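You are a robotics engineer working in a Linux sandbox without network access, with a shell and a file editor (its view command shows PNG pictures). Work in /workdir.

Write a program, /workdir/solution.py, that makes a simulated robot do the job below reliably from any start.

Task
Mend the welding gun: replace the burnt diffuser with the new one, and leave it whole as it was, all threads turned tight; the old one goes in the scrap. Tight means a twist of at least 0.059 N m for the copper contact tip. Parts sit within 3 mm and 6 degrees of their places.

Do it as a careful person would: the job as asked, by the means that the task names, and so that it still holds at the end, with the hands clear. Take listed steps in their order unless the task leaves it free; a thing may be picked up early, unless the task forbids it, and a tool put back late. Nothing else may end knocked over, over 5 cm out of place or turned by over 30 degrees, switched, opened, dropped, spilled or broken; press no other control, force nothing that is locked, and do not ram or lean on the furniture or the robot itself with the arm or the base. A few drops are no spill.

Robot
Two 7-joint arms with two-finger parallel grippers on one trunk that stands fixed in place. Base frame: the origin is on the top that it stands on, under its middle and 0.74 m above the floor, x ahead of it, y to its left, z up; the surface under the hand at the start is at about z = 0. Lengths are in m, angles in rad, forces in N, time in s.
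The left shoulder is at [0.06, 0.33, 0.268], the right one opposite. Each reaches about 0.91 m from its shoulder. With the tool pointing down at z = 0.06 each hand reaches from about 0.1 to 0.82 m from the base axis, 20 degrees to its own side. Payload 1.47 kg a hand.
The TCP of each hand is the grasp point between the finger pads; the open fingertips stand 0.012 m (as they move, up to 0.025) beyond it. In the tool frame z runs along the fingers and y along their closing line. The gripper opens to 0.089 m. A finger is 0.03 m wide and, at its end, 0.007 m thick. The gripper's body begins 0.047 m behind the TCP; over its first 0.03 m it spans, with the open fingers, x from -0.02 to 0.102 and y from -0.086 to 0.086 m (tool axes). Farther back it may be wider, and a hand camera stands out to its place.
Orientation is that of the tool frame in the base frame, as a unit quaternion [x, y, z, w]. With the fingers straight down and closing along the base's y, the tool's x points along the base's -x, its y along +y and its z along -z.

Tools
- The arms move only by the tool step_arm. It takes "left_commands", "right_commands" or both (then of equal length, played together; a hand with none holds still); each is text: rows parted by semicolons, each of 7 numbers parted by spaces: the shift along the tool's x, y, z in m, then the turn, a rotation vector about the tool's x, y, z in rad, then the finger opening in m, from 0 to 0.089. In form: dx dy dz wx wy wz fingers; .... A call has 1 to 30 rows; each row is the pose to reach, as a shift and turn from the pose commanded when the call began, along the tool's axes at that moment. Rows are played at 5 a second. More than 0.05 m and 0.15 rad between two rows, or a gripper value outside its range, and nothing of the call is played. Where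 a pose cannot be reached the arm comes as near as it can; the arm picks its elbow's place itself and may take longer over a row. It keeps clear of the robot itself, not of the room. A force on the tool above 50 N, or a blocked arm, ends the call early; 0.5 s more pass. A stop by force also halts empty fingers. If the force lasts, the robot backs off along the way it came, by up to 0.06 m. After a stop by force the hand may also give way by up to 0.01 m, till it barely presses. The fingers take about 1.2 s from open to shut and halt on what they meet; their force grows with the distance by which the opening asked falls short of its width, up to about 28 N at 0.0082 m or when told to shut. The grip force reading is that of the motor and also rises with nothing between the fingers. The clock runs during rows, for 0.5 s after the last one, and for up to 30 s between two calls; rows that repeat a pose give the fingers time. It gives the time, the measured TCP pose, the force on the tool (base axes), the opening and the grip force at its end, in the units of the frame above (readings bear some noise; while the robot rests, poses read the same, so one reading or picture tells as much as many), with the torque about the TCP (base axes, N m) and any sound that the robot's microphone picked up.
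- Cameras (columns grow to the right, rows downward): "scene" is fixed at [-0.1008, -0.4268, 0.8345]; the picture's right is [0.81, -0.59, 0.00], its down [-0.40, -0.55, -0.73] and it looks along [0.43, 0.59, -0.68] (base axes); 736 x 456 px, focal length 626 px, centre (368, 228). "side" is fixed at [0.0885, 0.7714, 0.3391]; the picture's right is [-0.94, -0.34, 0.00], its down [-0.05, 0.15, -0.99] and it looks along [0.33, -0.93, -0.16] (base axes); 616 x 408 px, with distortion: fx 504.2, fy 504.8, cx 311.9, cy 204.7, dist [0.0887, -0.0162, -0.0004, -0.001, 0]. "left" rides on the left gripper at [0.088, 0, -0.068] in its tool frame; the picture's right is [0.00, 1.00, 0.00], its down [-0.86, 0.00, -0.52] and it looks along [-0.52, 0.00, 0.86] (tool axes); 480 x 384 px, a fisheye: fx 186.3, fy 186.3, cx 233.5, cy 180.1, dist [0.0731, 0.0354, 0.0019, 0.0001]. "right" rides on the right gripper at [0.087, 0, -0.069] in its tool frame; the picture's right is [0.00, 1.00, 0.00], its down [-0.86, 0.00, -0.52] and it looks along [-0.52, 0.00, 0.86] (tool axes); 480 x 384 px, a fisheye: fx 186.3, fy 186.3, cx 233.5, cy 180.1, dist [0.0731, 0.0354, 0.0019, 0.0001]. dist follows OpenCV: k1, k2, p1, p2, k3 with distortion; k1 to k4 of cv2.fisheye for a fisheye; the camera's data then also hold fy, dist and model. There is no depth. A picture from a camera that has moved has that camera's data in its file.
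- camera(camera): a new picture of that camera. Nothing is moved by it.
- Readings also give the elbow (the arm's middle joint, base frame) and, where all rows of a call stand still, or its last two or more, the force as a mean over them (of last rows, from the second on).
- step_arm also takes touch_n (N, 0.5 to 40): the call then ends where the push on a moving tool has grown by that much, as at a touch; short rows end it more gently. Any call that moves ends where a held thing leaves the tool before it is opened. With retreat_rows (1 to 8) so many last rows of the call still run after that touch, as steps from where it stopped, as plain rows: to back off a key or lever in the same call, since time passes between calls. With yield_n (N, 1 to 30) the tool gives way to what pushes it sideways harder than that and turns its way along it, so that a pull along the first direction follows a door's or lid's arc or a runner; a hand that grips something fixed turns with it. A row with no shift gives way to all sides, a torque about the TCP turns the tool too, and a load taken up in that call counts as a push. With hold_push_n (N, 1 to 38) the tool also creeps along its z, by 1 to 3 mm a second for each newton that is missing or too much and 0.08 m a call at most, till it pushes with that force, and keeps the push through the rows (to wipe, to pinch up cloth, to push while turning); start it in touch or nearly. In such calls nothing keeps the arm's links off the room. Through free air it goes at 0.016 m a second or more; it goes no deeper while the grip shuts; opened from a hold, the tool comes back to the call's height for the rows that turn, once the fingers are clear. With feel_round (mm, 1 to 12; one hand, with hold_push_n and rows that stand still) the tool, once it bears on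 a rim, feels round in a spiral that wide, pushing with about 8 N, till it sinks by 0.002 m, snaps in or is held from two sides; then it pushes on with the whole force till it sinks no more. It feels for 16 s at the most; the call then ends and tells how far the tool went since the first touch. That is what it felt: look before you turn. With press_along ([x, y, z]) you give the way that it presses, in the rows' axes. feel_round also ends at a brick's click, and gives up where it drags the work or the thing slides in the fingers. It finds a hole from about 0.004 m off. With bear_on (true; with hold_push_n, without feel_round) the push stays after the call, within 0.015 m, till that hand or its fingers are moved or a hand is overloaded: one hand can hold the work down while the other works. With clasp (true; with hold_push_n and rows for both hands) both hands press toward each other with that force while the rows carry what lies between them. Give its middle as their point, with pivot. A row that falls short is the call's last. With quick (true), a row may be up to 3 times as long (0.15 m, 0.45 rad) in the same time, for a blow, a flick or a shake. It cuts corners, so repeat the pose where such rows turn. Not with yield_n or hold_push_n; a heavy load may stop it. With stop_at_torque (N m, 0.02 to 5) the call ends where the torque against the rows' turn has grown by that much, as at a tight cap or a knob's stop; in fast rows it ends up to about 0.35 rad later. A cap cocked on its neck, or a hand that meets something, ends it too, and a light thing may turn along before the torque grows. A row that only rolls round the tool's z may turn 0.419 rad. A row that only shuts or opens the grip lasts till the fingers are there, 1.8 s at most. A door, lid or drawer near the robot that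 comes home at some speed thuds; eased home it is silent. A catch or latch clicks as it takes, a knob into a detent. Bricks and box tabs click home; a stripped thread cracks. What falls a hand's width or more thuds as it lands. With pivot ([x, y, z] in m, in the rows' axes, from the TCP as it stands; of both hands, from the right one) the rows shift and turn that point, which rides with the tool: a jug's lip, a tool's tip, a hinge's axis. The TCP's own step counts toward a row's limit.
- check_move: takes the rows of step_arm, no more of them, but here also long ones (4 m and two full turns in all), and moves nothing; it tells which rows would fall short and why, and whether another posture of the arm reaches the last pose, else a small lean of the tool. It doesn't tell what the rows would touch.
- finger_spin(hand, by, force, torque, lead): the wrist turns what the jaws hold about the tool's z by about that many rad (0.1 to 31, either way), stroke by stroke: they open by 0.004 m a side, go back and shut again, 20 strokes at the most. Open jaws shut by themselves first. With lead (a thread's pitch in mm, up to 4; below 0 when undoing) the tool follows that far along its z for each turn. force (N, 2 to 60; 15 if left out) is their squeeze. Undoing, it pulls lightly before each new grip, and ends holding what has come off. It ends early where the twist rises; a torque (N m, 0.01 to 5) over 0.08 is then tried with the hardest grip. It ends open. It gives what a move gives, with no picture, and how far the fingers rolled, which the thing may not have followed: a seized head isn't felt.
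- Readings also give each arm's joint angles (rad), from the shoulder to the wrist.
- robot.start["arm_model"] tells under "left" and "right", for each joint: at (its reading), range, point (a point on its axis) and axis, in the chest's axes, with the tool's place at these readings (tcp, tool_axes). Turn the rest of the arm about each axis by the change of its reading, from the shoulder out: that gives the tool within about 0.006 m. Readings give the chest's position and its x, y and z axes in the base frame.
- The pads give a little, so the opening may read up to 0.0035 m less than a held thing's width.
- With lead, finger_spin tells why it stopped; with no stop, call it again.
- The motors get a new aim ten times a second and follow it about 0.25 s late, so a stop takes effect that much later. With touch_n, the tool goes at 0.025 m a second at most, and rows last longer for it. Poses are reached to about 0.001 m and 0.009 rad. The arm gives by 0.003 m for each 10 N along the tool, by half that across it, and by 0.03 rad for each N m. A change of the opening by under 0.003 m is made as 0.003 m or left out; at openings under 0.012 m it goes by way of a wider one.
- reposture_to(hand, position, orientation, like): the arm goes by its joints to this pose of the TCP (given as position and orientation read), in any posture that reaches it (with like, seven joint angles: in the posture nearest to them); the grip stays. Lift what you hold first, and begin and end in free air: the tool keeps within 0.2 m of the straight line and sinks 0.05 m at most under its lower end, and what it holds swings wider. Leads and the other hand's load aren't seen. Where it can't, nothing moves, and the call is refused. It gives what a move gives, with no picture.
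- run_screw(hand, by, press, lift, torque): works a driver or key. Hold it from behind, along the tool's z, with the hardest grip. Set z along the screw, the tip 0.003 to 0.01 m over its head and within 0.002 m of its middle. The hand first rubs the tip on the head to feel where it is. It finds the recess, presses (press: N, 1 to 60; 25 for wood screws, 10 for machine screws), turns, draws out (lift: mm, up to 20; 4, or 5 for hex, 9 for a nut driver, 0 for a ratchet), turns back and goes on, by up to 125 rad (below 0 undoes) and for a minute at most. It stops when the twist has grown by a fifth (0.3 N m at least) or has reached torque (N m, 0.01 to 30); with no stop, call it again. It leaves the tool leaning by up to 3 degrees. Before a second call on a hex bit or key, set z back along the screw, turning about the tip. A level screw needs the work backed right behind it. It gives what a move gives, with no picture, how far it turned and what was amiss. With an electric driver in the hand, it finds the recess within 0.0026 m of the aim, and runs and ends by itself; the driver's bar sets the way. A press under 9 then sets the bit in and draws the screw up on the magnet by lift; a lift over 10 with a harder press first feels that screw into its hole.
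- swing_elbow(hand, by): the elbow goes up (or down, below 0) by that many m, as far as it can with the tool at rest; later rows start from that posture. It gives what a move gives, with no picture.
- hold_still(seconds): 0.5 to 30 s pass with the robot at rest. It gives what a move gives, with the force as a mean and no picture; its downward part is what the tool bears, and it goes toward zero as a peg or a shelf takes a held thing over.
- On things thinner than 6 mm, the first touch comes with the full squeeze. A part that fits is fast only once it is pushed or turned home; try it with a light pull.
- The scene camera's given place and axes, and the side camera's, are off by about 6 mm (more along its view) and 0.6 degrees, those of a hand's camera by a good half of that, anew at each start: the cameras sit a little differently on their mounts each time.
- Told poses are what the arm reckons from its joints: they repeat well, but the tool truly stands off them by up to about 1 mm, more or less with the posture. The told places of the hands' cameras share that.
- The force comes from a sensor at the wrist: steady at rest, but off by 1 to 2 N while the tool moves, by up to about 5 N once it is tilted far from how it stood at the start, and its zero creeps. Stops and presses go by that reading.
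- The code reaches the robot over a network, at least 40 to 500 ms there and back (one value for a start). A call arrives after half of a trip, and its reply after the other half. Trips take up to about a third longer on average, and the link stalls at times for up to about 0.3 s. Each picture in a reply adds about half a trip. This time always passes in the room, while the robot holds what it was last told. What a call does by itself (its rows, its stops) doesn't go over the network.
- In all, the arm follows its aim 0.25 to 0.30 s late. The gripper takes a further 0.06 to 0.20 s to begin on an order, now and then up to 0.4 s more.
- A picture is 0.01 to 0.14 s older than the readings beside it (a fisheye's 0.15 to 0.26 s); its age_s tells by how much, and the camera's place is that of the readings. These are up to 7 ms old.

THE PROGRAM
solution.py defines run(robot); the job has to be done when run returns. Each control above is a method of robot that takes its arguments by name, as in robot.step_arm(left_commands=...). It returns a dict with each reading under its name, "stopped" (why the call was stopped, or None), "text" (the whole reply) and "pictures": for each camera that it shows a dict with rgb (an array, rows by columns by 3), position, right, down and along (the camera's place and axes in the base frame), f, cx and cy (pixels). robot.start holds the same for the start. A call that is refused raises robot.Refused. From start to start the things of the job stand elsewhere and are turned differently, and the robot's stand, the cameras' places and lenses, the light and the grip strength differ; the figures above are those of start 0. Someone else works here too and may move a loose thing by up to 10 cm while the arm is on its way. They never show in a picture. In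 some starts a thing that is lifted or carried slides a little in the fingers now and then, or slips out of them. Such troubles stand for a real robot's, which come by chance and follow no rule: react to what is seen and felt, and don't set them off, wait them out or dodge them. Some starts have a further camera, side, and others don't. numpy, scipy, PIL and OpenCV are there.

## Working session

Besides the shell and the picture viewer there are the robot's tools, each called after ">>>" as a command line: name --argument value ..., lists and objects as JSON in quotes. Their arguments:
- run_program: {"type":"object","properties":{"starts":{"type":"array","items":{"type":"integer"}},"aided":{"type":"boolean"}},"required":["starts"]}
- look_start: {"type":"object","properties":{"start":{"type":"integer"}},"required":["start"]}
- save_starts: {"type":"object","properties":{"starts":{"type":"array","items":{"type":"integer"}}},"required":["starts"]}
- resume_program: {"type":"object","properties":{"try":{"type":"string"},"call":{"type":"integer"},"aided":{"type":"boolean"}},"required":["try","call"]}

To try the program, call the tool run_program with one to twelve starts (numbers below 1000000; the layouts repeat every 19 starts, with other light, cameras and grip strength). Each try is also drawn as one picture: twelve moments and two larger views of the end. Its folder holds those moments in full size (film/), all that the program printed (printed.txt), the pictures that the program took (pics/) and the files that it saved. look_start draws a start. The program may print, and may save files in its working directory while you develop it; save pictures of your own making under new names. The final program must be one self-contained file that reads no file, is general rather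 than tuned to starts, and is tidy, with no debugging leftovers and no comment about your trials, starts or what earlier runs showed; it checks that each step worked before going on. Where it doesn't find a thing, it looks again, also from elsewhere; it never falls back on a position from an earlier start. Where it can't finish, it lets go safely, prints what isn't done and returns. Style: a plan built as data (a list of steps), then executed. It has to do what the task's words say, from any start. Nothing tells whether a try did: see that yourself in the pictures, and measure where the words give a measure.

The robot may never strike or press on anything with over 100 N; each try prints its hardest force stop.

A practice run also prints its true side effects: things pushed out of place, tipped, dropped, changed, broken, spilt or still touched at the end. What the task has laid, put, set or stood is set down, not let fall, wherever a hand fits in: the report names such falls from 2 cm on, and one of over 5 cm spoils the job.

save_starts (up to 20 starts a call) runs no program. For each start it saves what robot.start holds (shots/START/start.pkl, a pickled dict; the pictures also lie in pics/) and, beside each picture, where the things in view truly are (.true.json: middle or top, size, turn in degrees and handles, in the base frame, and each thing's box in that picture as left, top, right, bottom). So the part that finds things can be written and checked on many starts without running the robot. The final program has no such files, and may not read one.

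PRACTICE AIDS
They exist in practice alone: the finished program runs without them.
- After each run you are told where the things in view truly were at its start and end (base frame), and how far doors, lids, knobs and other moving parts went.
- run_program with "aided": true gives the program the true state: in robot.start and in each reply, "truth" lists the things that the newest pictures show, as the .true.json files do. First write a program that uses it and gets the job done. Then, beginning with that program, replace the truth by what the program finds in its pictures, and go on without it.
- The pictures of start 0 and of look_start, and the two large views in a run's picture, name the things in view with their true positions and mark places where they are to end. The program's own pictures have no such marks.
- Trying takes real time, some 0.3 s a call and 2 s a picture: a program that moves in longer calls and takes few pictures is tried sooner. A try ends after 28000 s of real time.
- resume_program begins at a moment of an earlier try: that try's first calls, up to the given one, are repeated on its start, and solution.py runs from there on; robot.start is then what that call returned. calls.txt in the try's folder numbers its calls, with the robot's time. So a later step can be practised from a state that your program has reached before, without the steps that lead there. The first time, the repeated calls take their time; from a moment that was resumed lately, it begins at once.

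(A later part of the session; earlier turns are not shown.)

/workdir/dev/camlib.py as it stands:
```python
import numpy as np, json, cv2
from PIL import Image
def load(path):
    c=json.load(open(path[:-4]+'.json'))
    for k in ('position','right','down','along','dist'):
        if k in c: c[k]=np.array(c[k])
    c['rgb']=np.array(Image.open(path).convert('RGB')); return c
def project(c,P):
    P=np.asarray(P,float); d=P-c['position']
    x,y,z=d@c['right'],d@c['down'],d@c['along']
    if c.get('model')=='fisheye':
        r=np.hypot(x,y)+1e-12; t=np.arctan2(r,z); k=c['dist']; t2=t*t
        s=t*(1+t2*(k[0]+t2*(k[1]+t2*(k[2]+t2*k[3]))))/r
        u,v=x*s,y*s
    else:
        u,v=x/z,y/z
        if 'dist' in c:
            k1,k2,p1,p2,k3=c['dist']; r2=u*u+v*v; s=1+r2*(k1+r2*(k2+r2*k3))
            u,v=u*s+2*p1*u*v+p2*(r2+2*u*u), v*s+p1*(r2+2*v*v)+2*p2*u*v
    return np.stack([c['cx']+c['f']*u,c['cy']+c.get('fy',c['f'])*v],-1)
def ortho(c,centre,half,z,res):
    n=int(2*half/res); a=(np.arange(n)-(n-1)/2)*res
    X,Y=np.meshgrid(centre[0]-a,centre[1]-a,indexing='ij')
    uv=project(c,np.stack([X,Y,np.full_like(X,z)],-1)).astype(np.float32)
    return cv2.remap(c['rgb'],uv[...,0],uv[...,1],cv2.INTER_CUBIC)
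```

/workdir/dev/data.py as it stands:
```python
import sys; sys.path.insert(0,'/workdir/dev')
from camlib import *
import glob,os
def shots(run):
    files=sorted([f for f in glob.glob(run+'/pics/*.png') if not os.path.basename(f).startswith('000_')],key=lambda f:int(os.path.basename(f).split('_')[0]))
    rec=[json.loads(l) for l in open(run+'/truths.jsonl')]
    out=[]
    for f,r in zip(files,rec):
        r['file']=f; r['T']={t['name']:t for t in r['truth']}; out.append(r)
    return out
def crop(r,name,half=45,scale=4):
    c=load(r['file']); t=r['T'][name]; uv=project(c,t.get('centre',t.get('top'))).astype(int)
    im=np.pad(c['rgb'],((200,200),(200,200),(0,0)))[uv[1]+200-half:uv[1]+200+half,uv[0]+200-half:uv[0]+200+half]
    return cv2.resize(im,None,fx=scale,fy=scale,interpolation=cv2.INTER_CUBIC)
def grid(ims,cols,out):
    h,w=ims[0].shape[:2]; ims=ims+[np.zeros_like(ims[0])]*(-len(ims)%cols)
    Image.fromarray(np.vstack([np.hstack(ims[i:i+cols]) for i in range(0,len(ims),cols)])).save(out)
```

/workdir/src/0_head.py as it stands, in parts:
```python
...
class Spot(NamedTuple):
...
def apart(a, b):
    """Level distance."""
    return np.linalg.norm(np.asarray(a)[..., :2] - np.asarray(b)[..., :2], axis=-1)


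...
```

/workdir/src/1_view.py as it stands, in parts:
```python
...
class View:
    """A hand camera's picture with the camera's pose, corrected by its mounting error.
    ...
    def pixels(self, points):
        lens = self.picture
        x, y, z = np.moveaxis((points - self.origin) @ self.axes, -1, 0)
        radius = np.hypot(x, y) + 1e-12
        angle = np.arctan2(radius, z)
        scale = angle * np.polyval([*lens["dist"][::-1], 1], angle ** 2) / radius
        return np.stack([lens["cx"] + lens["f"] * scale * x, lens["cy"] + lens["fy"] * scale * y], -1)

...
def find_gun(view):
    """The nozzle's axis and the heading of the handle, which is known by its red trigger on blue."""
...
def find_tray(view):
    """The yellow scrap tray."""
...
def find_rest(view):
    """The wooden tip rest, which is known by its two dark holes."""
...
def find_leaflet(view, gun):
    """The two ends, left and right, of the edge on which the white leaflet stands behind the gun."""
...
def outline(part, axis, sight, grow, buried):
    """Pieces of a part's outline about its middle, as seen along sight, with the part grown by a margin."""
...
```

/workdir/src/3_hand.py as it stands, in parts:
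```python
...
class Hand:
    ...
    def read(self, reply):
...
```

>>> run_program --starts '[41,42,43,44,45,46,47,48,49,50,51,52]' --aided true

```text
start 41: the program ran to its end; ended at 333 s after 234 calls; force stops 0; side effects: none; picture: runs/025_start41/film.png
truly, at the start (base frame, m): new diffuser middle [0.227, 0.043, 0.01], turned -142.0 degrees; copper contact tip middle [0.175, -0.05, 0.146], turned -90.0 degrees; gas nozzle middle [0.175, -0.05, 0.134], turned -90.0 degrees; scrap top [0.185, 0.2, 0.004], turned -90.0 degrees; leaflet middle [0.486, -0.051, 0.133], turned -97.0 degrees; tip rest middle [0.28, -0.2, 0.009], turned -90.0 degrees; scrap tray middle [0.185, 0.2, 0.013], turned -90.0 degrees
truly, at the end (base frame, m): new diffuser middle [0.227, 0.043, 0.01], turned -142.0 degrees; copper contact tip middle [0.31, 0.1, 0.02], turned 60.0 degrees; gas nozzle middle [0.331, 0.201, 0.036], turned -15.0 degrees; burnt diffuser middle [0.175, -0.05, 0.124], turned -90.0 degrees; scrap top [0.185, 0.2, 0.004], turned -90.0 degrees; welding wire carton middle [0.54, -0.51, 0.03], turned -94.0 degrees; tip dip tin middle [0.56, 0.35, 0.028], turned -78.0 degrees; tip rest middle [0.28, -0.2, 0.009], turned -90.0 degrees; scrap tray middle [0.185, 0.2, 0.013], turned -90.0 degrees
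While trying to unscrew the contact tip and stand it in its rest: the hand cannot get at the tip rest.
While trying to unscrew the contact tip and stand it in its rest: the hand cannot get at the tip rest.
While trying to unscrew the contact tip and stand it in its rest: the hand cannot get at the tip rest.
While trying to unscrew the contact tip and stand it in its rest: the hand cannot get at the tip rest.
While trying to unscrew the contact tip and stand it in its rest: the hand cannot get at the tip rest.
While trying to unscrew the contact tip and stand it in its rest: the hand cannot get at the tip rest.
Not done: unscrew the contact tip and stand it in its rest; lift the burnt diffuser off and put it in the scrap; slip the new diffuser on; screw the contact tip in tight; push the gas nozzle home; draw the hands clear.

start 42: the program ran to its end; ended at 668 s after 440 calls; force stops 0; side effects: none; picture: runs/025_start42/film.png
truly, at the start (base frame, m): new diffuser middle [0.351, -0.089, 0.01], turned -155.0 degrees; copper contact tip middle [0.275, -0.05, 0.146], turned -90.0 degrees; gas nozzle middle [0.275, -0.05, 0.134], turned -90.0 degrees; scrap top [0.236, 0.117, 0.004], turned 151.0 degrees; leaflet middle [0.576, -0.048, 0.133], turned -93.0 degrees; tip rest middle [0.38, -0.2, 0.009], turned -90.0 degrees; scrap tray middle [0.236, 0.117, 0.013], turned 151.0 degrees
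truly, at the end (base frame, m): new diffuser middle [0.275, -0.05, 0.124], turned 143.0 degrees; gas nozzle middle [0.275, -0.05, 0.134], turned -94.0 degrees; burnt diffuser middle [0.239, 0.112, 0.014], turned 1.0 degrees; scrap top [0.236, 0.117, 0.004], turned 151.0 degrees; tip rest middle [0.381, -0.199, 0.009], turned -89.0 degrees
While trying to unscrew the contact tip and stand it in its rest: the place for the part is not where it was.
The gun is mended.

start 43: the program ran to its end; ended at 825 s after 475 calls; force stops 0; side effects: none; picture: runs/025_start43/film.png
truly, at the start (base frame, m): new diffuser middle [0.146, -0.022, 0.01], turned -135.0 degrees; copper contact tip middle [0.175, -0.1, 0.146], turned -90.0 degrees; gas nozzle middle [0.175, -0.1, 0.134], turned -90.0 degrees; scrap top [0.263, -0.073, 0.004], turned -44.0 degrees; leaflet middle [0.52, -0.134, 0.133], turned -87.0 degrees; scrap tray middle [0.263, -0.073, 0.013], turned -44.0 degrees; tip rest middle [0.28, -0.25, 0.009], turned -90.0 degrees
truly, at the end (base frame, m): new diffuser middle [0.175, -0.1, 0.124], turned 149.0 degrees; gas nozzle middle [0.175, -0.1, 0.134], turned -31.0 degrees; burnt diffuser middle [0.262, -0.066, 0.014], turned -75.0 degrees; scrap top [0.263, -0.073, 0.004], turned -44.0 degrees; tip rest middle [0.28, -0.249, 0.009], turned -90.0 degrees; welding wire carton middle [0.54, -0.56, 0.03], turned -94.0 degrees; tip dip tin middle [0.56, 0.3, 0.028], turned -78.0 degrees; leaflet middle [0.52, -0.134, 0.133], turned -87.0 degrees
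While trying to unscrew the contact tip and stand it in its rest: the place for the part is not where it was.
The gun is mended.

start 44: the program ran to its end; ended at 698 s after 442 calls; force stops 0; side effects: none; picture: runs/025_start44/film.png
truly, at the start (base frame, m): new diffuser middle [0.421, -0.037, 0.01], turned -26.0 degrees; gas nozzle middle [0.275, -0.05, 0.134], turned -90.0 degrees; scrap top [0.218, 0.147, 0.004], turned 173.0 degrees; leaflet middle [0.573, -0.038, 0.133], turned -97.0 degrees; tip rest middle [0.38, -0.2, 0.009], turned -90.0 degrees
truly, at the end (base frame, m): new diffuser middle [0.275, -0.05, 0.124], turned -146.0 degrees; gas nozzle middle [0.275, -0.05, 0.134], turned -95.0 degrees; burnt diffuser middle [0.219, 0.146, 0.014], turned 30.0 degrees; scrap top [0.218, 0.147, 0.004], turned 173.0 degrees; tip rest middle [0.379, -0.201, 0.009], turned -89.0 degrees
While trying to unscrew the contact tip and stand it in its rest: the place for the part is not where it was.
The gun is mended.

start 45: the program ran to its end; ended at 780 s after 477 calls; force stops 0; side effects: none; picture: runs/025_start45/film.png
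truly, at the start (base frame, m): new diffuser middle [0.162, -0.053, 0.01], turned 119.0 degrees; copper contact tip middle [0.225, -0.1, 0.146], turned -90.0 degrees; gas nozzle middle [0.225, -0.1, 0.134], turned -90.0 degrees; scrap top [0.284, 0.053, 0.004], turned 100.0 degrees; leaflet middle [0.506, -0.032, 0.133], turned -91.0 degrees; tip rest middle [0.33, -0.25, 0.009], turned -90.0 degrees; scrap tray middle [0.284, 0.053, 0.013], turned 100.0 degrees
truly, at the end (base frame, m): new diffuser middle [0.162, -0.053, 0.01], turned 119.0 degrees; copper contact tip middle [0.347, -0.302, 0.015], turned 99.0 degrees; gas nozzle middle [0.151, 0.04, 0.036], turned -74.0 degrees; burnt diffuser middle [0.225, -0.1, 0.124], turned -90.0 degrees; scrap top [0.284, 0.053, 0.004], turned 100.0 degrees; tip rest middle [0.331, -0.248, 0.009], turned -89.0 degrees; welding wire carton middle [0.59, -0.56, 0.03], turned -94.0 degrees
While trying to unscrew the contact tip and stand it in its rest: the place for the part is not where it was.
While trying to unscrew the contact tip and stand it in its rest: the contact tip slipped out of the fingers.
While trying to unscrew the contact tip and stand it in its rest: the contact tip is not to be seen.
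While trying to unscrew the contact tip and stand it in its rest: neither hand can get at the contact tip.
While trying to unscrew the contact tip and stand it in its rest: neither hand can get at the contact tip.
While trying to unscrew the contact tip and stand it in its rest: neither hand can get at the contact tip.
Not done: unscrew the contact tip and stand it in its rest; lift the burnt diffuser off and put it in the scrap; slip the new diffuser on; screw the contact tip in tight; push the gas nozzle home; draw the hands clear.

start 46: the program ran to its end; ended at 737 s after 426 calls; force stops 0; side effects: none; picture: runs/025_start46/film.png
truly, at the start (base frame, m): new diffuser middle [0.306, 0.154, 0.01], turned -134.0 degrees; copper contact tip middle [0.225, 0.0, 0.146], turned -90.0 degrees; gas nozzle middle [0.225, 0.0, 0.134], turned -90.0 degrees; scrap top [0.212, 0.108, 0.004], turned -89.0 degrees; leaflet middle [0.524, -0.104, 0.133], turned -84.0 degrees; tip rest middle [0.33, -0.15, 0.009], turned -90.0 degrees; scrap tray middle [0.212, 0.108, 0.013], turned -89.0 degrees
truly, at the end (base frame, m): new diffuser middle [0.225, 0.0, 0.124], turned 45.0 degrees; gas nozzle middle [0.225, 0.0, 0.134], turned -67.0 degrees; burnt diffuser middle [0.217, 0.104, 0.014], turned -60.0 degrees; scrap top [0.212, 0.108, 0.004], turned -89.0 degrees; welding wire carton middle [0.59, -0.46, 0.03], turned -94.0 degrees; tip dip tin middle [0.61, 0.4, 0.028], turned -78.0 degrees; tip rest middle [0.33, -0.15, 0.009], turned -90.0 degrees
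The gun is mended.

start 47: the program ran to its end; ended at 652 s after 419 calls; force stops 0; side effects: none; picture: runs/025_start47/film.png
truly, at the start (base frame, m): new diffuser middle [0.164, 0.067, 0.01], turned -38.0 degrees; copper contact tip middle [0.225, 0.0, 0.146], turned -90.0 degrees; gas nozzle middle [0.225, 0.0, 0.134], turned -90.0 degrees; scrap top [0.235, 0.25, 0.004], turned -90.0 degrees; leaflet middle [0.548, -0.075, 0.133], turned -78.0 degrees; tip rest middle [0.33, -0.15, 0.009], turned -90.0 degrees; scrap tray middle [0.235, 0.25, 0.013], turned -90.0 degrees; tip dip tin middle [0.61, 0.4, 0.028], turned -78.0 degrees
truly, at the end (base frame, m): new diffuser middle [0.225, 0.001, 0.124], turned -129.0 degrees; gas nozzle middle [0.225, 0.001, 0.135], turned 29.0 degrees; scrap top [0.235, 0.25, 0.004], turned -90.0 degrees; scrap tray middle [0.235, 0.25, 0.013], turned -90.0 degrees; welding wire carton middle [0.59, -0.46, 0.03], turned -94.0 degrees; tip dip tin middle [0.61, 0.4, 0.028], turned -78.0 degrees; tip rest middle [0.33, -0.15, 0.009], turned -90.0 degrees
The gun is mended.

start 48: the program ran to its end; ended at 736 s after 413 calls; force stops 0; side effects: none; picture: runs/025_start48/film.png
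truly, at the start (base frame, m): new diffuser middle [0.147, -0.032, 0.01], turned -146.0 degrees; copper contact tip middle [0.275, 0.0, 0.146], turned -90.0 degrees; gas nozzle middle [0.275, 0.0, 0.134], turned -90.0 degrees; scrap top [0.207, 0.131, 0.004], turned 69.0 degrees; leaflet middle [0.573, -0.094, 0.133], turned -74.0 degrees; tip rest middle [0.38, -0.15, 0.009], turned -90.0 degrees
truly, at the end (base frame, m): new diffuser middle [0.275, 0.0, 0.124], turned 107.0 degrees; gas nozzle middle [0.275, 0.0, 0.135], turned -84.0 degrees; burnt diffuser middle [0.206, 0.126, 0.014], turned -45.0 degrees; scrap top [0.207, 0.131, 0.004], turned 69.0 degrees; tip rest middle [0.379, -0.15, 0.009], turned -89.0 degrees
The gun is mended.

start 49: the program ran to its end; ended at 633 s after 395 calls; force stops 0; side effects: none; picture: runs/025_start49/film.png
truly, at the start (base frame, m): new diffuser middle [0.202, -0.024, 0.01], turned 72.0 degrees; copper contact tip middle [0.275, -0.05, 0.146], turned -90.0 degrees; gas nozzle middle [0.275, -0.05, 0.134], turned -90.0 degrees; scrap top [0.285, 0.2, 0.004], turned -90.0 degrees; tip rest middle [0.38, -0.2, 0.009], turned -90.0 degrees; scrap tray middle [0.285, 0.2, 0.013], turned -90.0 degrees; leaflet middle [0.594, -0.113, 0.133], turned -99.0 degrees
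truly, at the end (base frame, m): new diffuser middle [0.276, -0.05, 0.124], turned -4.0 degrees; copper contact tip middle [0.275, -0.05, 0.146], turned -78.0 degrees; gas nozzle middle [0.275, -0.05, 0.135], turned -59.0 degrees; burnt diffuser middle [0.286, 0.194, 0.014], turned -58.0 degrees; scrap top [0.285, 0.2, 0.004], turned -90.0 degrees; tip rest middle [0.379, -0.2, 0.009], turned -91.0 degrees; scrap tray middle [0.285, 0.2, 0.013], turned -90.0 degrees
The gun is mended.

start 50: the program ran to its end; ended at 953 s after 542 calls; force stops 0; side effects: none; picture: runs/025_start50/film.png
truly, at the start (base frame, m): new diffuser middle [0.05, 0.18, 0.01], turned -100.0 degrees; copper contact tip middle [0.225, 0.05, 0.146], turned -90.0 degrees; gas nozzle middle [0.225, 0.05, 0.134], turned -90.0 degrees; scrap top [0.312, 0.12, 0.004], turned -143.0 degrees; leaflet middle [0.554, 0.007, 0.133], turned -95.0 degrees; tip rest middle [0.33, -0.1, 0.009], turned -90.0 degrees
truly, at the end (base frame, m): new diffuser middle [0.225, 0.05, 0.124], turned -101.0 degrees; copper contact tip middle [0.225, 0.05, 0.146], turned -77.0 degrees; gas nozzle middle [0.225, 0.05, 0.134], turned -93.0 degrees; burnt diffuser middle [0.311, 0.119, 0.014], turned -121.0 degrees; scrap top [0.312, 0.12, 0.004], turned -143.0 degrees; welding wire carton middle [0.59, -0.41, 0.03], turned -94.0 degrees; tip dip tin middle [0.61, 0.45, 0.028], turned -78.0 degrees
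The gun is mended.

start 51: the program ran to its end; ended at 700 s after 436 calls; force stops 0; side effects: none; picture: runs/025_start51/film.png
truly, at the start (base frame, m): new diffuser middle [0.222, -0.118, 0.01], turned -120.0 degrees; copper contact tip middle [0.275, -0.15, 0.146], turned -90.0 degrees; gas nozzle middle [0.275, -0.15, 0.134], turned -90.0 degrees; scrap top [0.337, -0.033, 0.004], turned -155.0 degrees; leaflet middle [0.544, -0.139, 0.133], turned -89.0 degrees; scrap tray middle [0.337, -0.033, 0.013], turned -155.0 degrees; tip rest middle [0.38, -0.3, 0.009], turned -90.0 degrees
truly, at the end (base frame, m): new diffuser middle [0.275, -0.15, 0.124], turned 75.0 degrees; copper contact tip middle [0.275, -0.15, 0.146], turned -158.0 degrees; gas nozzle middle [0.275, -0.15, 0.135], turned -109.0 degrees; burnt diffuser middle [0.337, -0.026, 0.014], turned -75.0 degrees; scrap top [0.337, -0.033, 0.004], turned -155.0 degrees; tip rest middle [0.38, -0.3, 0.009], turned -89.0 degrees; leaflet middle [0.544, -0.139, 0.133], turned -89.0 degrees
The gun is mended.

start 52: the program ran to its end; ended at 668 s after 435 calls; force stops 0; side effects: none; picture: runs/025_start52/film.png
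truly, at the start (base frame, m): new diffuser middle [0.19, -0.001, 0.01], turned -6.0 degrees; copper contact tip middle [0.275, -0.05, 0.146], turned -90.0 degrees; gas nozzle middle [0.275, -0.05, 0.134], turned -90.0 degrees; scrap top [0.232, 0.155, 0.004], turned 84.0 degrees; scrap tray middle [0.232, 0.155, 0.013], turned 84.0 degrees; tip rest middle [0.38, -0.2, 0.009], turned -90.0 degrees; leaflet middle [0.596, -0.107, 0.133], turned -83.0 degrees
truly, at the end (base frame, m): new diffuser middle [0.275, -0.05, 0.124], turned -67.0 degrees; gas nozzle middle [0.275, -0.05, 0.134], turned -42.0 degrees; burnt diffuser middle [0.234, 0.148, 0.014], turned -46.0 degrees; scrap top [0.232, 0.155, 0.004], turned 84.0 degrees; tip rest middle [0.381, -0.2, 0.009], turned -89.0 degrees
While trying to unscrew the contact tip and stand it in its rest: the place for the part is not where it was.
The gun is mended.
```

```bash
cd /workdir; python3 dev/sumry.py 025
```

```text
41(L3) cal6/0.09 169.0 cal6/0.16 169.8 LOST c |noz st9 |tip NOPOSE [the hand cannot get at the tip rest] |tip NOPOSE [the hand cannot get at the tip rest] |tip NOPOSE [the hand cannot get at the tip rest] |tip NOPOSE [the hand cannot get at the tip rest] |tip NOPOSE [the hand cannot get at the tip rest] |tip NOPOSE [the hand cannot get at the tip rest]
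42(L4) cal6/0.13 169.5 cal6/0.10 169.6 LOST c |noz st9 |tip [the place for the part is not where it was] |tip f0 s1.8 |old |dif f0 s0.9 134.2 |tip f0 s3.2 T4.31/0.30 165.8 |noz s0.1 snap 170.3
43(L5) cal6/0.12 169.6 cal6/0.18 169.4 LOST c |noz st10 |tip [the place for the part is not where it was] |tip s0.2 |old |dif f0 s1.2 134.2 |tip f0 s2.8 T4.31/0.31 165.9 |noz s0.5 snap 171.3 170.2
44(L6) cal6/0.09 169.5 cal6/0.24 170.7 LOST c |noz st8 |tip [the place for the part is not where it was] |tip s0.2 |old |dif f0 s2.3 134.3 |tip s1.4 T4.31/0.30 165.8 |noz s1.3 snap 170.9 169.9
45(L7) cal6/0.16 169.9 cal6/0.20 169.5 LOST c |noz st9 |tip [the place for the part is not where it was] |tip thud [the contact tip slipped out of the fingers] LOST c c [the contact tip is not to be seen] LOST c LYING NOPOSE NOPOSE [neither hand can get at the contact tip] LOST c c c LYING NOPOSE NOPOSE [neither hand can get at the contact tip] LOST c c LYING NOPOSE NOPOSE [neither hand can get at the contact tip]
46(L8) cal6/0.18 169.5 cal6/0.13 169.5 LOST c |noz st9 |tip s0.3 |old |dif f0 s0.9 134.1 |tip f0 s1.6 T0.53/0.00 T0.53/0.01 T0.54/-0.01 T0.54/0.00 T0.54/0.01 T0.55/0.00 T4.81/0.26 165.9 |noz s0.2 snap 171.3 170.1
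47(L9) cal6/0.15 169.6 cal6/0.15 169.4 LOST c |noz st9 |tip s0.3 |old |dif f0 s0.8 134.1 |tip f0 s1.3 T0.77/0.01 T0.77/0.01 T0.77/0.01 T0.78/0.01 T0.78/0.01 T0.78/0.02 T4.47/0.22 166.1 |noz s0.6 snap 170.6
48(L10) cal6/0.20 169.6 cal6/0.11 169.5 LOST c |noz st8 |tip f0 s3.9 |old |dif f0 s2.2 134.2 |tip f0 s3.2 T4.11/0.01 T4.11/0.26 165.8 |noz s0.4 snap 170.6
49(L11) cal6/0.12 169.2 cal6/0.17 169.1 LOST c |noz st8 |tip f0 s3.3 |old |dif f0 s0.2 134.4 |tip f0 s2.6 T4.31/0.25 166.1 |noz s0.6 snap 170.8
50(L12) cal6/0.15 169.5 cal6/0.11 169.3 LOST c |noz st8 |tip s0.5 |old LEAN |dif LEAN LOST c |dif f0 f25 s2.1 134.0 |tip f0 s1.4 T4.31/0.27 166.0 |noz s0.9 snap 171.0 170.3
51(L13) cal6/0.17 169.1 cal6/0.12 169.0 LOST c |noz st9 |tip s0.1 |old LEAN |dif LEAN |dif f0 s2.3 134.1 |tip f0 s3.7 T4.03/0.25 166.1 |noz s0.5 snap 170.7
52(L14) cal6/0.23 169.4 cal6/0.07 170.1 LOST c |noz st9 |tip [the place for the part is not where it was] |tip s0.4 |old |dif f0 s1.8 133.9 |tip f0 s1.6 T4.31/0.30 166.0 |noz f0 s0.6 snap 171.1 170.1
```

```bash
cd /workdir && grep -A12 'unscrew the contact' runs/025_start41/log.txt | grep -v width | cut -c1-330 | head -8; grep -m3 'no reach' runs/025_start41/log.txt | cut -c1-400; grep 'pose ' runs/025_start41/log.txt | tail -2 | cut -c1-200; echo; sed -n '/strokes/,$p' runs/025_start45/log.txt | grep -v -e repost -e agreed -e leaflet -e '^  *\[' | cut -c1-260 | head -60
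```

```text
STEP unscrew the contact tip and stand it in its rest
bring contact tip HOME None t 218.4
   reposture [1.052, -1.087, -0.679, 2.166, -0.621, 1.885, -1.346]
   strokes 9
--
STEP unscrew the contact tip and stand it in its rest
bring contact tip HELD None t 316.1
   pose right 0 None None
   pose right 0 None None
   pose right 21 Pose(position=array([0.31 , 0.1  , 0.035]), yaw=np.float64(5.759586531581287), lean=0.0, cost=np.float64(-1.9741191603442925)) 0.02738599451944777

   strokes 9
bring contact tip HELD None t 357.8
   pose right 11 Pose(position=array([ 0.328, -0.224,  0.045]), yaw=np.float64(4.1887902047863905), lean=0.0, cost=np.float64(-0.7484777654653372)) 0.007999999999999997
         TRUE copper contact tip [0.329, -0.223, 0.09] 0 30.0
   again Spot(middle=array([ 0.328, -0.248,  0.   ]), heading=np.float64(-1.5707963267948966)) Spot(middle=array([ 0.306, -0.223,  0.   ]), heading=np.float64(1.051650212548374))
         TRUE copper contact tip [0.259, -0.17, 0.285] 0 150.0
         TRUE copper contact tip [0.282, -0.1, 0.285] 0 -30.0
         TRUE copper contact tip [0.33, -0.419, 0.345] 0 74.0
TROUBLE the place for the part is not where it was
STEP unscrew the contact tip and stand it in its rest
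bring contact tip HELD None t 403.1
   pose right 11 Pose(position=array([ 0.328, -0.272,  0.045]), yaw=np.float64(4.1887902047863905), lean=0.0, cost=np.float64(-0.7613677726001721)) 0.007999999999999997
    right 415.7 [ 0.3282 -0.2783  0.2502] 0.0 [ 0.7 -0.4  0. ] thud stopped in row 6 (right hand): the held thing left the tool; the comma
TROUBLE the contact tip slipped out of the fingers
STEP unscrew the contact tip and stand it in its rest
bring contact tip LOST None t 417.3
         TRUE copper contact tip [0.347, -0.302, 0.015] 45 99.0
         TRUE tip rest [0.331, -0.248, 0.009] 0 -89.0
   candidate [ 0.342 -0.312  0.01 ] 2.2633808
   pose right 66 Pose(position=array([ 0.342, -0.312,  0.11 ]), yaw=np.float64(4.71238898038469), lean=0.0, cost=np.float64(0.2124522886199129)) 0.04112172263706715
   pose right 36 Pose(position=array([ 0.342, -0.312,  0.11 ]), yaw=np.float64(3.141592653589793), lean=0.0, cost=np.float64(0.278539816339745)) 0.07300000000000001
      outline contact tip True [ 0.3512 -0.2868  0.007 ] [0.2877 0.9577 0.    ] 0.29
      outline contact tip False [ 0.3469 -0.2987  0.03  ] [0. 0. 1.] 0.22
   candidate [ 0.104 -0.096  0.01 ] 0.91400886
   pose right 57 Pose(position=array([ 0.104, -0.096,  0.11 ]), yaw=np.float64(3.141592653589793), lean=0.0, cost=np.float64(0.20000000000000018)) 0.04299999999999998
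   pose right 27 Pose(position=array([ 0.104, -0.096,  0.11 ]), yaw=np.float64(5.235987755982989), lean=0.0, cost=np.float64(0.30471975511966)) 0.04095196946753711
      outline contact tip True [ 0.125  -0.0962  0.007 ] [-0.06   -0.9982  0.    ] 0.05
      outline contact tip False [ 0.1111 -0.0913  0.03  ] [0. 0. 1.] 0.04
TROUBLE the contact tip is not to be seen
STEP unscrew the contact tip and stand it in its rest
bring contact tip LOST None t 496.3
   candidate [ 0.342 -0.312  0.01 ] 2.2967317
   pose right 66 Pose(position=array([ 0.342, -0.312,  0.11 ]), yaw=np.float64(4.71238898038469), lean=0.0, cost=np.float64(0.2124522886199129)) 0.04112172263706715
   pose right 36 Pose(position=array([ 0.342, -0.312,  0.11 ]), yaw=np.float64(3.141592653589793), lean=0.0, cost=np.float64(0.278539816339745)) 0.07300000000000001
      outline contact tip True [ 0.3382 -0.2899  0.007 ] [ 0.4738 -0.8806  0.    ] 0.33
      outline contact tip False [ 0.3467 -0.299   0.03  ] [0. 0. 1.] 0.2
bring contact tip LYING [ 0.3287 -0.2723  0.007 ] t 560.9
   pose right 0 None None
   pose left 0 None None
TROUBLE neither hand can get at the contact tip
STEP unscrew the contact tip and stand it in its rest
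bring contact tip LOST None t 570.4
   candidate [ 0.344 -0.314  0.01 ] 2.058775
   pose right 66 Pose(position=array([ 0.344, -0.314,  0.11 ]), yaw=np.float64(4.71238898038469), lean=0.0, cost=np.float64(0.2124522886199129)) 0.043157290100514396
   pose right 36 Pose(position=array([ 0.344, -0.314,  0.11 ]), yaw=np.float64(3.141592653589793), lean=0.0, cost=np.float64(0.278539816339745)) 0.07300000000000001
      outline contact tip True [ 0.338 -0.29   0.007] [ 0.4738 -0.8806  0.    ] 0.32
      outline contact tip False [ 0.347  -0.2986  0.03  ] [0. 0. 1.] 0.25
   candidate [ 0.104 -0.096  0.01 ] 0.90942043
   pose right 57 Pose(position=array([ 0.104, -0.096,  0.11 ]), yaw=np.float64(3.141592653589793), lean=0.0, cost=np.float64(0.20000000000000018)) 0.04299999999999998
   pose right 27 Pose(position=array([ 0.104, -0.096,  0.11 ]), yaw=np.float64(5.235987755982989), lean=0.0, cost=np.float64(0.30471975511966)) 0.04095196946753711
      outline contact tip True [ 0.1234 -0.1172  0.007 ] [0.171  0.9853 0.    ] 0.04
      outline contact tip False [ 0.1155 -0.0905  0.03  ] [0. 0. 1.] 0.04
   candidate [ 0.262 -0.038  0.01 ] 0.8943858
   pose right 58 Pose(position=array([ 0.262, -0.038,  0.11 ]), yaw=np.float64(4.71238898038469), lean=0.0, cost=np.float64(0.22617993877991513)) 0.031128719279408305
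   pose right 34 Pose(position=array([ 0.262, -0.038,  0.11 ]), yaw=np.float64(1.5707963267948966), lean=0.0, cost=np.float64(1.2934838748758177)) 0.02552133579920453
      outline contact tip True [ 0.2672 -0.0142  0.007 ] [-0.9938 -0.1116  0.    ] 0.39
      outline contact tip False [ 0.2503 -0.0209  0.03  ] [0. 0. 1.] 0.17
bring contact tip LYING [ 0.2871 -0.012   0.007 ] t 669.7
   pose right 0 None None
   pose left 0 None None
```

```bash
cd /workdir && for s in 42 43 44 48 49 50 51 52; do echo == $s; grep -e 'calib' -e sunk -e again runs/025_start$s/log.txt | cut -c1-200| sed 's/np.float64//g;s/Spot(middle=array//g'; done
```

```text
== 42
   calib left 6 [-0.0007  0.0012  0.0018 -0.0031  0.0016  0.0012] [ 0.2746 -0.0497  0.    ] 0.12927042485278642
   calib right 6 [-0.0013  0.001   0.0052 -0.0024  0.0003  0.0006] [ 0.2749 -0.0486  0.    ] 0.10128456070640843
   again ([ 0.38 , -0.199,  0.   ]), heading=(1.5707963267948966)) None
   again ([ 0.38 , -0.199,  0.   ]), heading=(1.5707963267948966)) ([ 0.38 , -0.198,  0.   ]), heading=(-1.5707963267948966))
    right 370.0 [ 0.3809 -0.2238  0.0447] 0.0139 [-0.9 -0.6  0.2] None stopped in row 3 (right hand): it sank and bears again, or is held fro
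   sunk [ 0.0012 -0.0013 -0.0125] 0.0447
   again ([0.2369, 0.112 , 0.    ]), heading=(2.619758288792699)) ([0.2395, 0.1215, 0.    ]), heading=(2.634494158315353))
    right 434.9 [ 0.2746 -0.0494  0.1433] 0.0187 [-0.6 -0.5 -0.6] None stopped in row 3 (right hand): it sank and bears again, or is held fro
   sunk [-0.0003 -0.0008 -0.0346] 0.1433
    right 484.4 [ 0.2757 -0.0516  0.1655] 0.0139 [ 0.  -0.5 -0.4] None stopped in row 3 (right hand): it sank and bears again, or is held fro
   sunk [ 0.0008 -0.0031 -0.0057] 0.1655
   sunk [ 0.0001 -0.0001 -0.07  ] 0.1622
== 43
   calib left 6 [ 0.      0.0001  0.0002 -0.0009  0.0024  0.0014] [ 0.1747 -0.1007  0.    ] 0.11922375198112908
   calib right 6 [ 0.0016  0.0012 -0.0049  0.0013  0.0035  0.0015] [ 0.1739 -0.0996  0.    ] 0.1788142510380529
   again ([ 0.278, -0.25 ,  0.   ]), heading=(1.5707963267948966)) ([ 0.301, -0.225,  0.   ]), heading=(1.943784048594957))
   again ([ 0.278, -0.25 ,  0.   ]), heading=(-1.5707963267948966)) ([ 0.279, -0.25 ,  0.   ]), heading=(1.6124389058934852))
   sunk [-0.0002  0.0001 -0.012 ] 0.0451
   again ([ 0.261, -0.066,  0.   ]), heading=(2.3561949562455355)) ([ 0.271 , -0.0656,  0.    ]), heading=(2.408777407493469))
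    right 530.0 [ 0.1748 -0.1003  0.1431] 0.0189 [-0.5  0.1  0.2] None stopped in row 3 (right hand): it sank and bears again, or is held fro
   sunk [ 0.0009 -0.0008 -0.035 ] 0.1431
    right 584.0 [ 0.1766 -0.0999  0.1654] 0.014 [-0.8  0.4  0.6] None stopped in row 3 (right hand): it sank and bears again, or is held fro
   sunk [ 0.0028 -0.0004 -0.0056] 0.1654
   sunk [-0.0002 -0.0005 -0.0694] 0.1627
== 44
   calib left 6 [-0.      0.0001  0.0023 -0.0007 -0.      0.    ] [ 0.275  -0.0507  0.    ] 0.0851031111791277
   calib right 6 [-0.0008 -0.0019 -0.006   0.0026 -0.      0.0002] [ 0.2746 -0.0499  0.    ] 0.23821144856319162
   again ([ 0.38, -0.2 ,  0.  ]), heading=(-1.5707963267948966)) ([ 0.138, -0.274,  0.   ]), heading=(2.158798930342465))
   again ([ 0.38, -0.2 ,  0.  ]), heading=(-1.5707963267948966)) ([ 0.378, -0.198,  0.   ]), heading=(1.4801364395941514))
   sunk [ 0.0002  0.0001 -0.0122] 0.0458
   again ([0.2199, 0.1471, 0.    ]), heading=(3.0267158683886803)) ([0.22  , 0.1498, 0.    ]), heading=(3.0244837399210303))
    right 442.4 [ 0.2748 -0.0478  0.143 ] 0.0187 [-0.2 -0.1  0.6] None stopped in row 3 (right hand): it sank and bears again, or is held fro
   sunk [ 0.0003  0.0023 -0.0349] 0.143
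   sunk [ 0.0011  0.0009 -0.0058] 0.1653
   sunk [ 0.0006  0.0011 -0.0691] 0.1628
== 48
   calib left 6 [ 0.0017  0.0005 -0.0032  0.0001  0.0046  0.002 ] [0.2759 0.0004 0.    ] 0.19512741035674708
   calib right 6 [-0.0014  0.001   0.0043 -0.0021  0.0004  0.0007] [ 0.2765 -0.0013  0.    ] 0.1141097606117304
   again ([ 0.382, -0.152,  0.   ]), heading=(-1.5707963267948966)) ([ 0.381, -0.15 ,  0.   ]), heading=(1.6162196062164738))
    right 387.9 [ 0.3777 -0.125   0.0459] 0.0141 [ 0.  -0.6  1.5] None stopped in row 3 (right hand): it sank and bears again, or is held fro
   sunk [-0.0033  0.0021 -0.0119] 0.0459
   again ([0.2078, 0.1255, 0.    ]), heading=(1.206817306923805)) ([0.2119, 0.1321, 0.    ]), heading=(1.2036223125640368))
    right 469.8 [0.2753 0.0008 0.1432] 0.0182 [0.6 0.1 0.5] None stopped in row 3 (right hand): it sank and bears again, or is held fro
   sunk [-0.0011  0.0019 -0.0351] 0.1432
    right 525.1 [0.2748 0.0013 0.1681] 0.0141 [0.4 0.6 0.5] None stopped in row 3 (right hand): it sank and bears again, or is held fro
   sunk [-0.0015  0.0028 -0.0057] 0.1681
   sunk [-0.0004 -0.0002 -0.068 ] 0.164
== 49
   calib left 6 [ 0.0012  0.0003 -0.0028  0.0005  0.0044  0.0021] [ 0.2752 -0.0495  0.    ] 0.119625734189853
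   calib right 6 [ 0.0025 -0.0002 -0.0039  0.0022  0.0009 -0.0001] [ 0.2757 -0.0507  0.    ] 0.1680248629599793
   again ([ 0.382, -0.202,  0.   ]), heading=(1.5707963267948966)) ([ 0.382, -0.201,  0.   ]), heading=(1.5707963267948966))
    right 324.9 [ 0.3784 -0.2228  0.0447] 0.0139 [ 0.  -0.4  0.1] None stopped in row 3 (right hand): it sank and bears again, or is held fro
   sunk [-0.0018  0.0028 -0.012 ] 0.0447
   again ([0.286, 0.193, 0.   ]), heading=(1.5707963267948966)) ([0.288, 0.2  , 0.   ]), heading=(1.5707963267948966))
    right 398.0 [ 0.2755 -0.0506  0.1428] 0.0187 [ 0.3 -0.7  0.4] None stopped in row 3 (right hand): it sank and bears again, or is held fro
   sunk [-0.0002  0.0001 -0.0352] 0.1428
    right 447.4 [ 0.2743 -0.0487  0.1654] 0.0139 [ 1.1 -0.4  0.3] None stopped in row 3 (right hand): it sank and bears again, or is held fro
   sunk [-0.0015  0.0021 -0.0057] 0.1654
   sunk [-0.0006 -0.0001 -0.0691] 0.1629
== 50
   calib left 6 [ 0.0023 -0.0008  0.0008 -0.0007  0.0039  0.0016] [0.2256 0.0497 0.    ] 0.1453900378434838
   calib right 6 [-0.001  -0.0012  0.0074 -0.0023  0.0019  0.0014] [0.2245 0.0487 0.    ] 0.10807441384834958
   again ([ 0.33 , -0.101,  0.   ]), heading=(1.5707963267948966)) ([ 0.329, -0.101,  0.   ]), heading=(-1.6142472221864275))
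   sunk [ 0.0005 -0.     -0.0121] 0.0444
   again ([0.3103, 0.1192, 0.    ]), heading=(0.6435014118295821)) ([0.3151, 0.1203, 0.    ]), heading=(0.651076906708367))
    right 647.3 [0.2254 0.0502 0.1434] 0.0184 [-0.2  0.   0.4] None stopped in row 3 (right hand): it sank and bears again, or is held fro
   sunk [ 0.0009  0.0019 -0.0347] 0.1434
    right 708.0 [0.2246 0.05   0.1655] 0.014 [-0.1  1.3  1. ] None stopped in row 3 (right hand): it sank and bears again, or is held fro
   sunk [-0.0001  0.0014 -0.006 ] 0.1655
   sunk [-0.0004  0.0008 -0.0704] 0.1615
== 51
   calib left 6 [-0.0046 -0.0016  0.0022 -0.0006  0.0038  0.0033] [ 0.2764 -0.1497  0.    ] 0.17382970914508888
   calib right 6 [-0.0004  0.0031  0.0004 -0.0027  0.0019  0.0013] [ 0.2765 -0.1504  0.    ] 0.12398951635657576
   again ([ 0.38 , -0.298,  0.   ]), heading=(1.5707963267948966)) ([ 0.381, -0.3  ,  0.   ]), heading=(1.5291537476963082))
   sunk [ 0.     -0.0001 -0.012 ] 0.0437
   again ([ 0.3379, -0.0276,  0.    ]), heading=(0.43662712493125416)) ([ 0.3426, -0.0339,  0.    ]), heading=(0.4266276874073064))
    right 452.1 [ 0.2747 -0.1496  0.1433] 0.0181 [-0.2 -0.4  0.7] None stopped in row 3 (right hand): it sank and bears again, or is held fro
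   sunk [-0.0022  0.0007 -0.0347] 0.1433
    right 507.0 [ 0.2734 -0.1484  0.1652] 0.0141 [ 0.2 -0.4  0.7] None stopped in row 3 (right hand): it sank and bears again, or is held fro
   sunk [-0.0032  0.0019 -0.0056] 0.1652
   sunk [-0.0005  0.0002 -0.0672] 0.1648
== 52
   calib left 6 [ 0.0028 -0.0029 -0.0026  0.0007  0.0055  0.0022] [ 0.2751 -0.0494  0.    ] 0.22678608026919284
   calib right 6 [ 0.0015 -0.0009  0.001  -0.0006  0.0025  0.0011] [ 0.2762 -0.0496  0.    ] 0.07327416292302995
   again ([ 0.38 , -0.198,  0.   ]), heading=(1.5707963267948966)) ([ 0.406, -0.175,  0.   ]), heading=(1.980923667336388))
   again ([ 0.38, -0.2 ,  0.  ]), heading=(1.5707963267948966)) ([ 0.382, -0.2  ,  0.   ]), heading=(-1.5707963267948966))
   sunk [ 0.0004 -0.0001 -0.0121] 0.0444
   again ([0.2336, 0.148 , 0.    ]), heading=(1.4773199051653334)) ([0.2357, 0.1549, 0.    ]), heading=(1.465919445170922))
    right 431.5 [ 0.275  -0.0511  0.1435] 0.0188 [-0.3 -0.4  0.4] None stopped in row 3 (right hand): it sank and bears again, or is held fro
   sunk [-0.0012 -0.0013 -0.0346] 0.1435
    right 478.0 [ 0.2747 -0.0504  0.1656] 0.0141 [-0.2 -0.2  0.6] None stopped in row 3 (right hand): it sank and bears again, or is held fro
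   sunk [-0.0015 -0.0005 -0.0058] 0.1656
    right 615.5 [ 0.2755 -0.0497  0.1558] 0.026 [0.3 0.3 0.2] None stopped in row 3 (right hand): it sank and bears again, or is held fro
   sunk [-0.0006 -0.0002 -0.0762] 0.1558
```

```bash
cd /workdir && cat > dev/vt2.py <<'E'
import sys; sys.path.insert(0,'/workdir/dev')
from data import *
def log(*a): pass
def dump(*a): pass
for f in sorted(glob.glob('/workdir/src/*.py')): exec(open(f).read())
np.set_printoptions(precision=4,suppress=True,linewidth=160)
def view(s): return View(load(s['file']),np.array(s['mount']),None if s['tint'] is None else np.array(s['tint'],np.float32))
def C(t): return np.array(t.get('centre',t.get('top')))
def draw(v,part,mid,axis,half=40,size=220,col=(0,255,0),at=None):
    im=v.picture['rgb']; uv=v.pixels(mid if at is None else at).astype(int); k=size/2/half
    im=cv2.resize(np.pad(im,((300,300),(300,300),(0,0)))[uv[1]+300-half:uv[1]+300+half,uv[0]+300-half:uv[0]+300+half],(size,size),interpolation=cv2.INTER_CUBIC)
    if part is None: return im
    s=mid-v.origin
    for q in v.pixels(mid+outline(part,axis,s/np.linalg.norm(s),0,0).reshape(-1,3)[::2]):
        x,y=((q-uv+half+.5)*k).astype(int); cv2.circle(im,(int(x),int(y)),1,col,-1)
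    return im
E
python3 - <<'E'
import sys; sys.path.insert(0,'/workdir/dev')
from vt2 import *
ims=[]
for st in (42,43,44,52):
    S=shots(f'runs/025_start{st}'); s=[s for s in S if s['tag']=='seen_again'][0]; ims.append(load(s['file'])['rgb'])
S=shots('runs/025_start45'); L=[s for s in S if s['tag']=='look_closely']
for s in L[2:4]: ims.append(load(s['file'])['rgb'])
grid(ims,3,'view/a.png')
E
```

```text
(no output)
```

View /workdir/view/a.png

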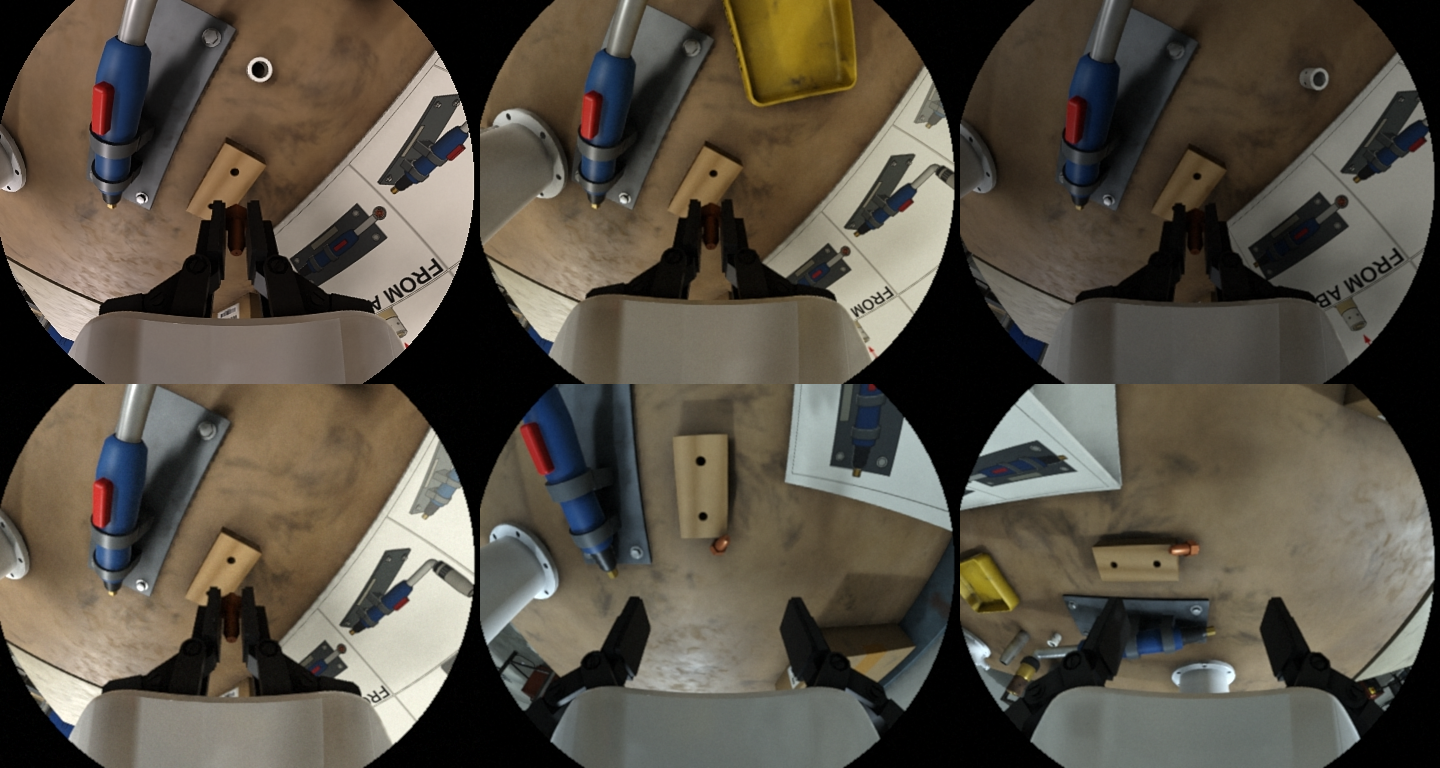

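```bash
cd /workdir && python3 - <<'E'
import sys; sys.path.insert(0,'/workdir/dev')
from vt2 import *
ims=[]
for r in sorted(glob.glob('runs/02[45]_*')):
    S=shots(r); T={}
    for s in S[:4]: T.update(s['T'])
    M={s['cam']:(s['mount'],s['tint']) for s in S}
    o=[r[-2:]]
    for s in S[:4]:
        s['mount'],s['tint']=M[s['cam']]; v=view(s); g=Spot(C(T['gas nozzle']),0)
        a=find_leaflet(v,g); L=T['leaflet']; y=np.radians(L['yaw']); n=np.array([-np.sin(y),np.cos(y)])
        o+=['| L',' '.join(f'{(q-C(L)[:2])@n*1e3+96.5:4.0f}' for q in a)+f' {np.linalg.norm(a[0]-a[1]):.2f}' if a is not None else '  -           ']
        a=find_rest(v); o+=['R',f"{apart(a.middle,C(T['tip rest']))*1e3:3.0f}" if a else '  -']
        a=find_tray(v); o+=['T',f"{apart(a.middle,C(T['scrap']))*1e3:3.0f}" if a else '  -']
        a=find_gun(v); o+=['G',f"{apart(a.middle,g.middle)*1e3:3.0f}" if a else '  -']
        if r[-2:] in ('41','43'): ims.append(ortho(v.picture,(.27,0),.45,0,.0025))
    print(*o)
grid(ims,4,'view/a.png')
E
```

```text
39 | L    9    6 0.43 R   1 T   9 G   1 | L    2   -0 0.43 R   1 T   6 G   1 | L    8    3 0.43 R   1 T   - G   1 | L    2   -1 0.41 R   2 T  18 G   -
40 | L    6    9 0.35 R   4 T  12 G   3 | L   -            R   0 T   7 G   2 | L    3    4 0.36 R  53 T   2 G   2 | L    2    3 0.36 R   3 T   5 G   -
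41 | L    3    7 0.43 R   0 T   5 G   2 | L   -1    3 0.43 R   2 T   3 G   3 | L    6    2 0.42 R   2 T   3 G   - | L   -2 -106 0.46 R 356 T   4 G   -
42 | L    9    7 0.42 R   1 T   4 G   2 | L    4    1 0.40 R   1 T   6 G   1 | L    3   -1 0.39 R   4 T   1 G   2 | L    7   -1 0.41 R   2 T  13 G   -
43 | L    1    4 0.41 R   1 T   2 G   1 | L   -2    1 0.39 R   2 T   8 G   0 | L   -1   -0 0.41 R   3 T   7 G   - | L   -1    3 0.43 R   - T  10 G   1
44 | L    4    4 0.43 R   4 T   5 G   1 | L   -            R   0 T   9 G   1 | L    7    3 0.42 R   2 T   2 G   0 | L    4    1 0.37 R   0 T   4 G   0
45 | L    5    6 0.43 R   2 T   2 G   2 | L   -1    0 0.42 R   3 T   3 G   2 | L    5    0 0.42 R   4 T   3 G   2 | L    1   -4 0.43 R   - T   3 G   -
46 | L    6    6 0.42 R   2 T   6 G   2 | L    1    2 0.41 R   2 T   6 G   1 | L    2    1 0.42 R   2 T   2 G   1 | L    2 -136 0.36 R  43 T  10 G   -
47 | L    4    4 0.42 R   1 T   - G   1 | L    1   -1 0.42 R   2 T   5 G   1 | L    3    2 0.42 R   1 T   3 G   1 | L    2    1 0.38 R   4 T   5 G   -
48 | L    8    6 0.42 R   3 T   6 G   2 | L    4    2 0.28 R   3 T   8 G   2 | L    5   -1 0.42 R  49 T   4 G   1 | L    3    1 0.33 R   0 T  16 G   -
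49 | L   11   20 0.33 R   3 T   7 G   1 | L   -            R   2 T  10 G   2 | L    3    9 0.19 R   1 T   3 G   1 | L   -            R   3 T   3 G   -
50 | L    6    4 0.42 R   3 T   8 G   1 | L    4    0 0.42 R   1 T   6 G   2 | L   10    2 0.41 R   2 T   2 G   1 | L    8   -0 0.41 R   1 T   4 G   2
51 | L    2    3 0.41 R   2 T   5 G   1 | L    4    3 0.42 R   2 T   6 G   2 | L    6    5 0.42 R   2 T   6 G   3 | L    4    7 0.39 R 331 T   7 G   -
52 | L    1    5 0.41 R   2 T   7 G   0 | L   -            R   0 T   9 G   2 | L    3    2 0.42 R   2 T   1 G   2 | L    1    5 0.31 R   2 T   5 G   -
```

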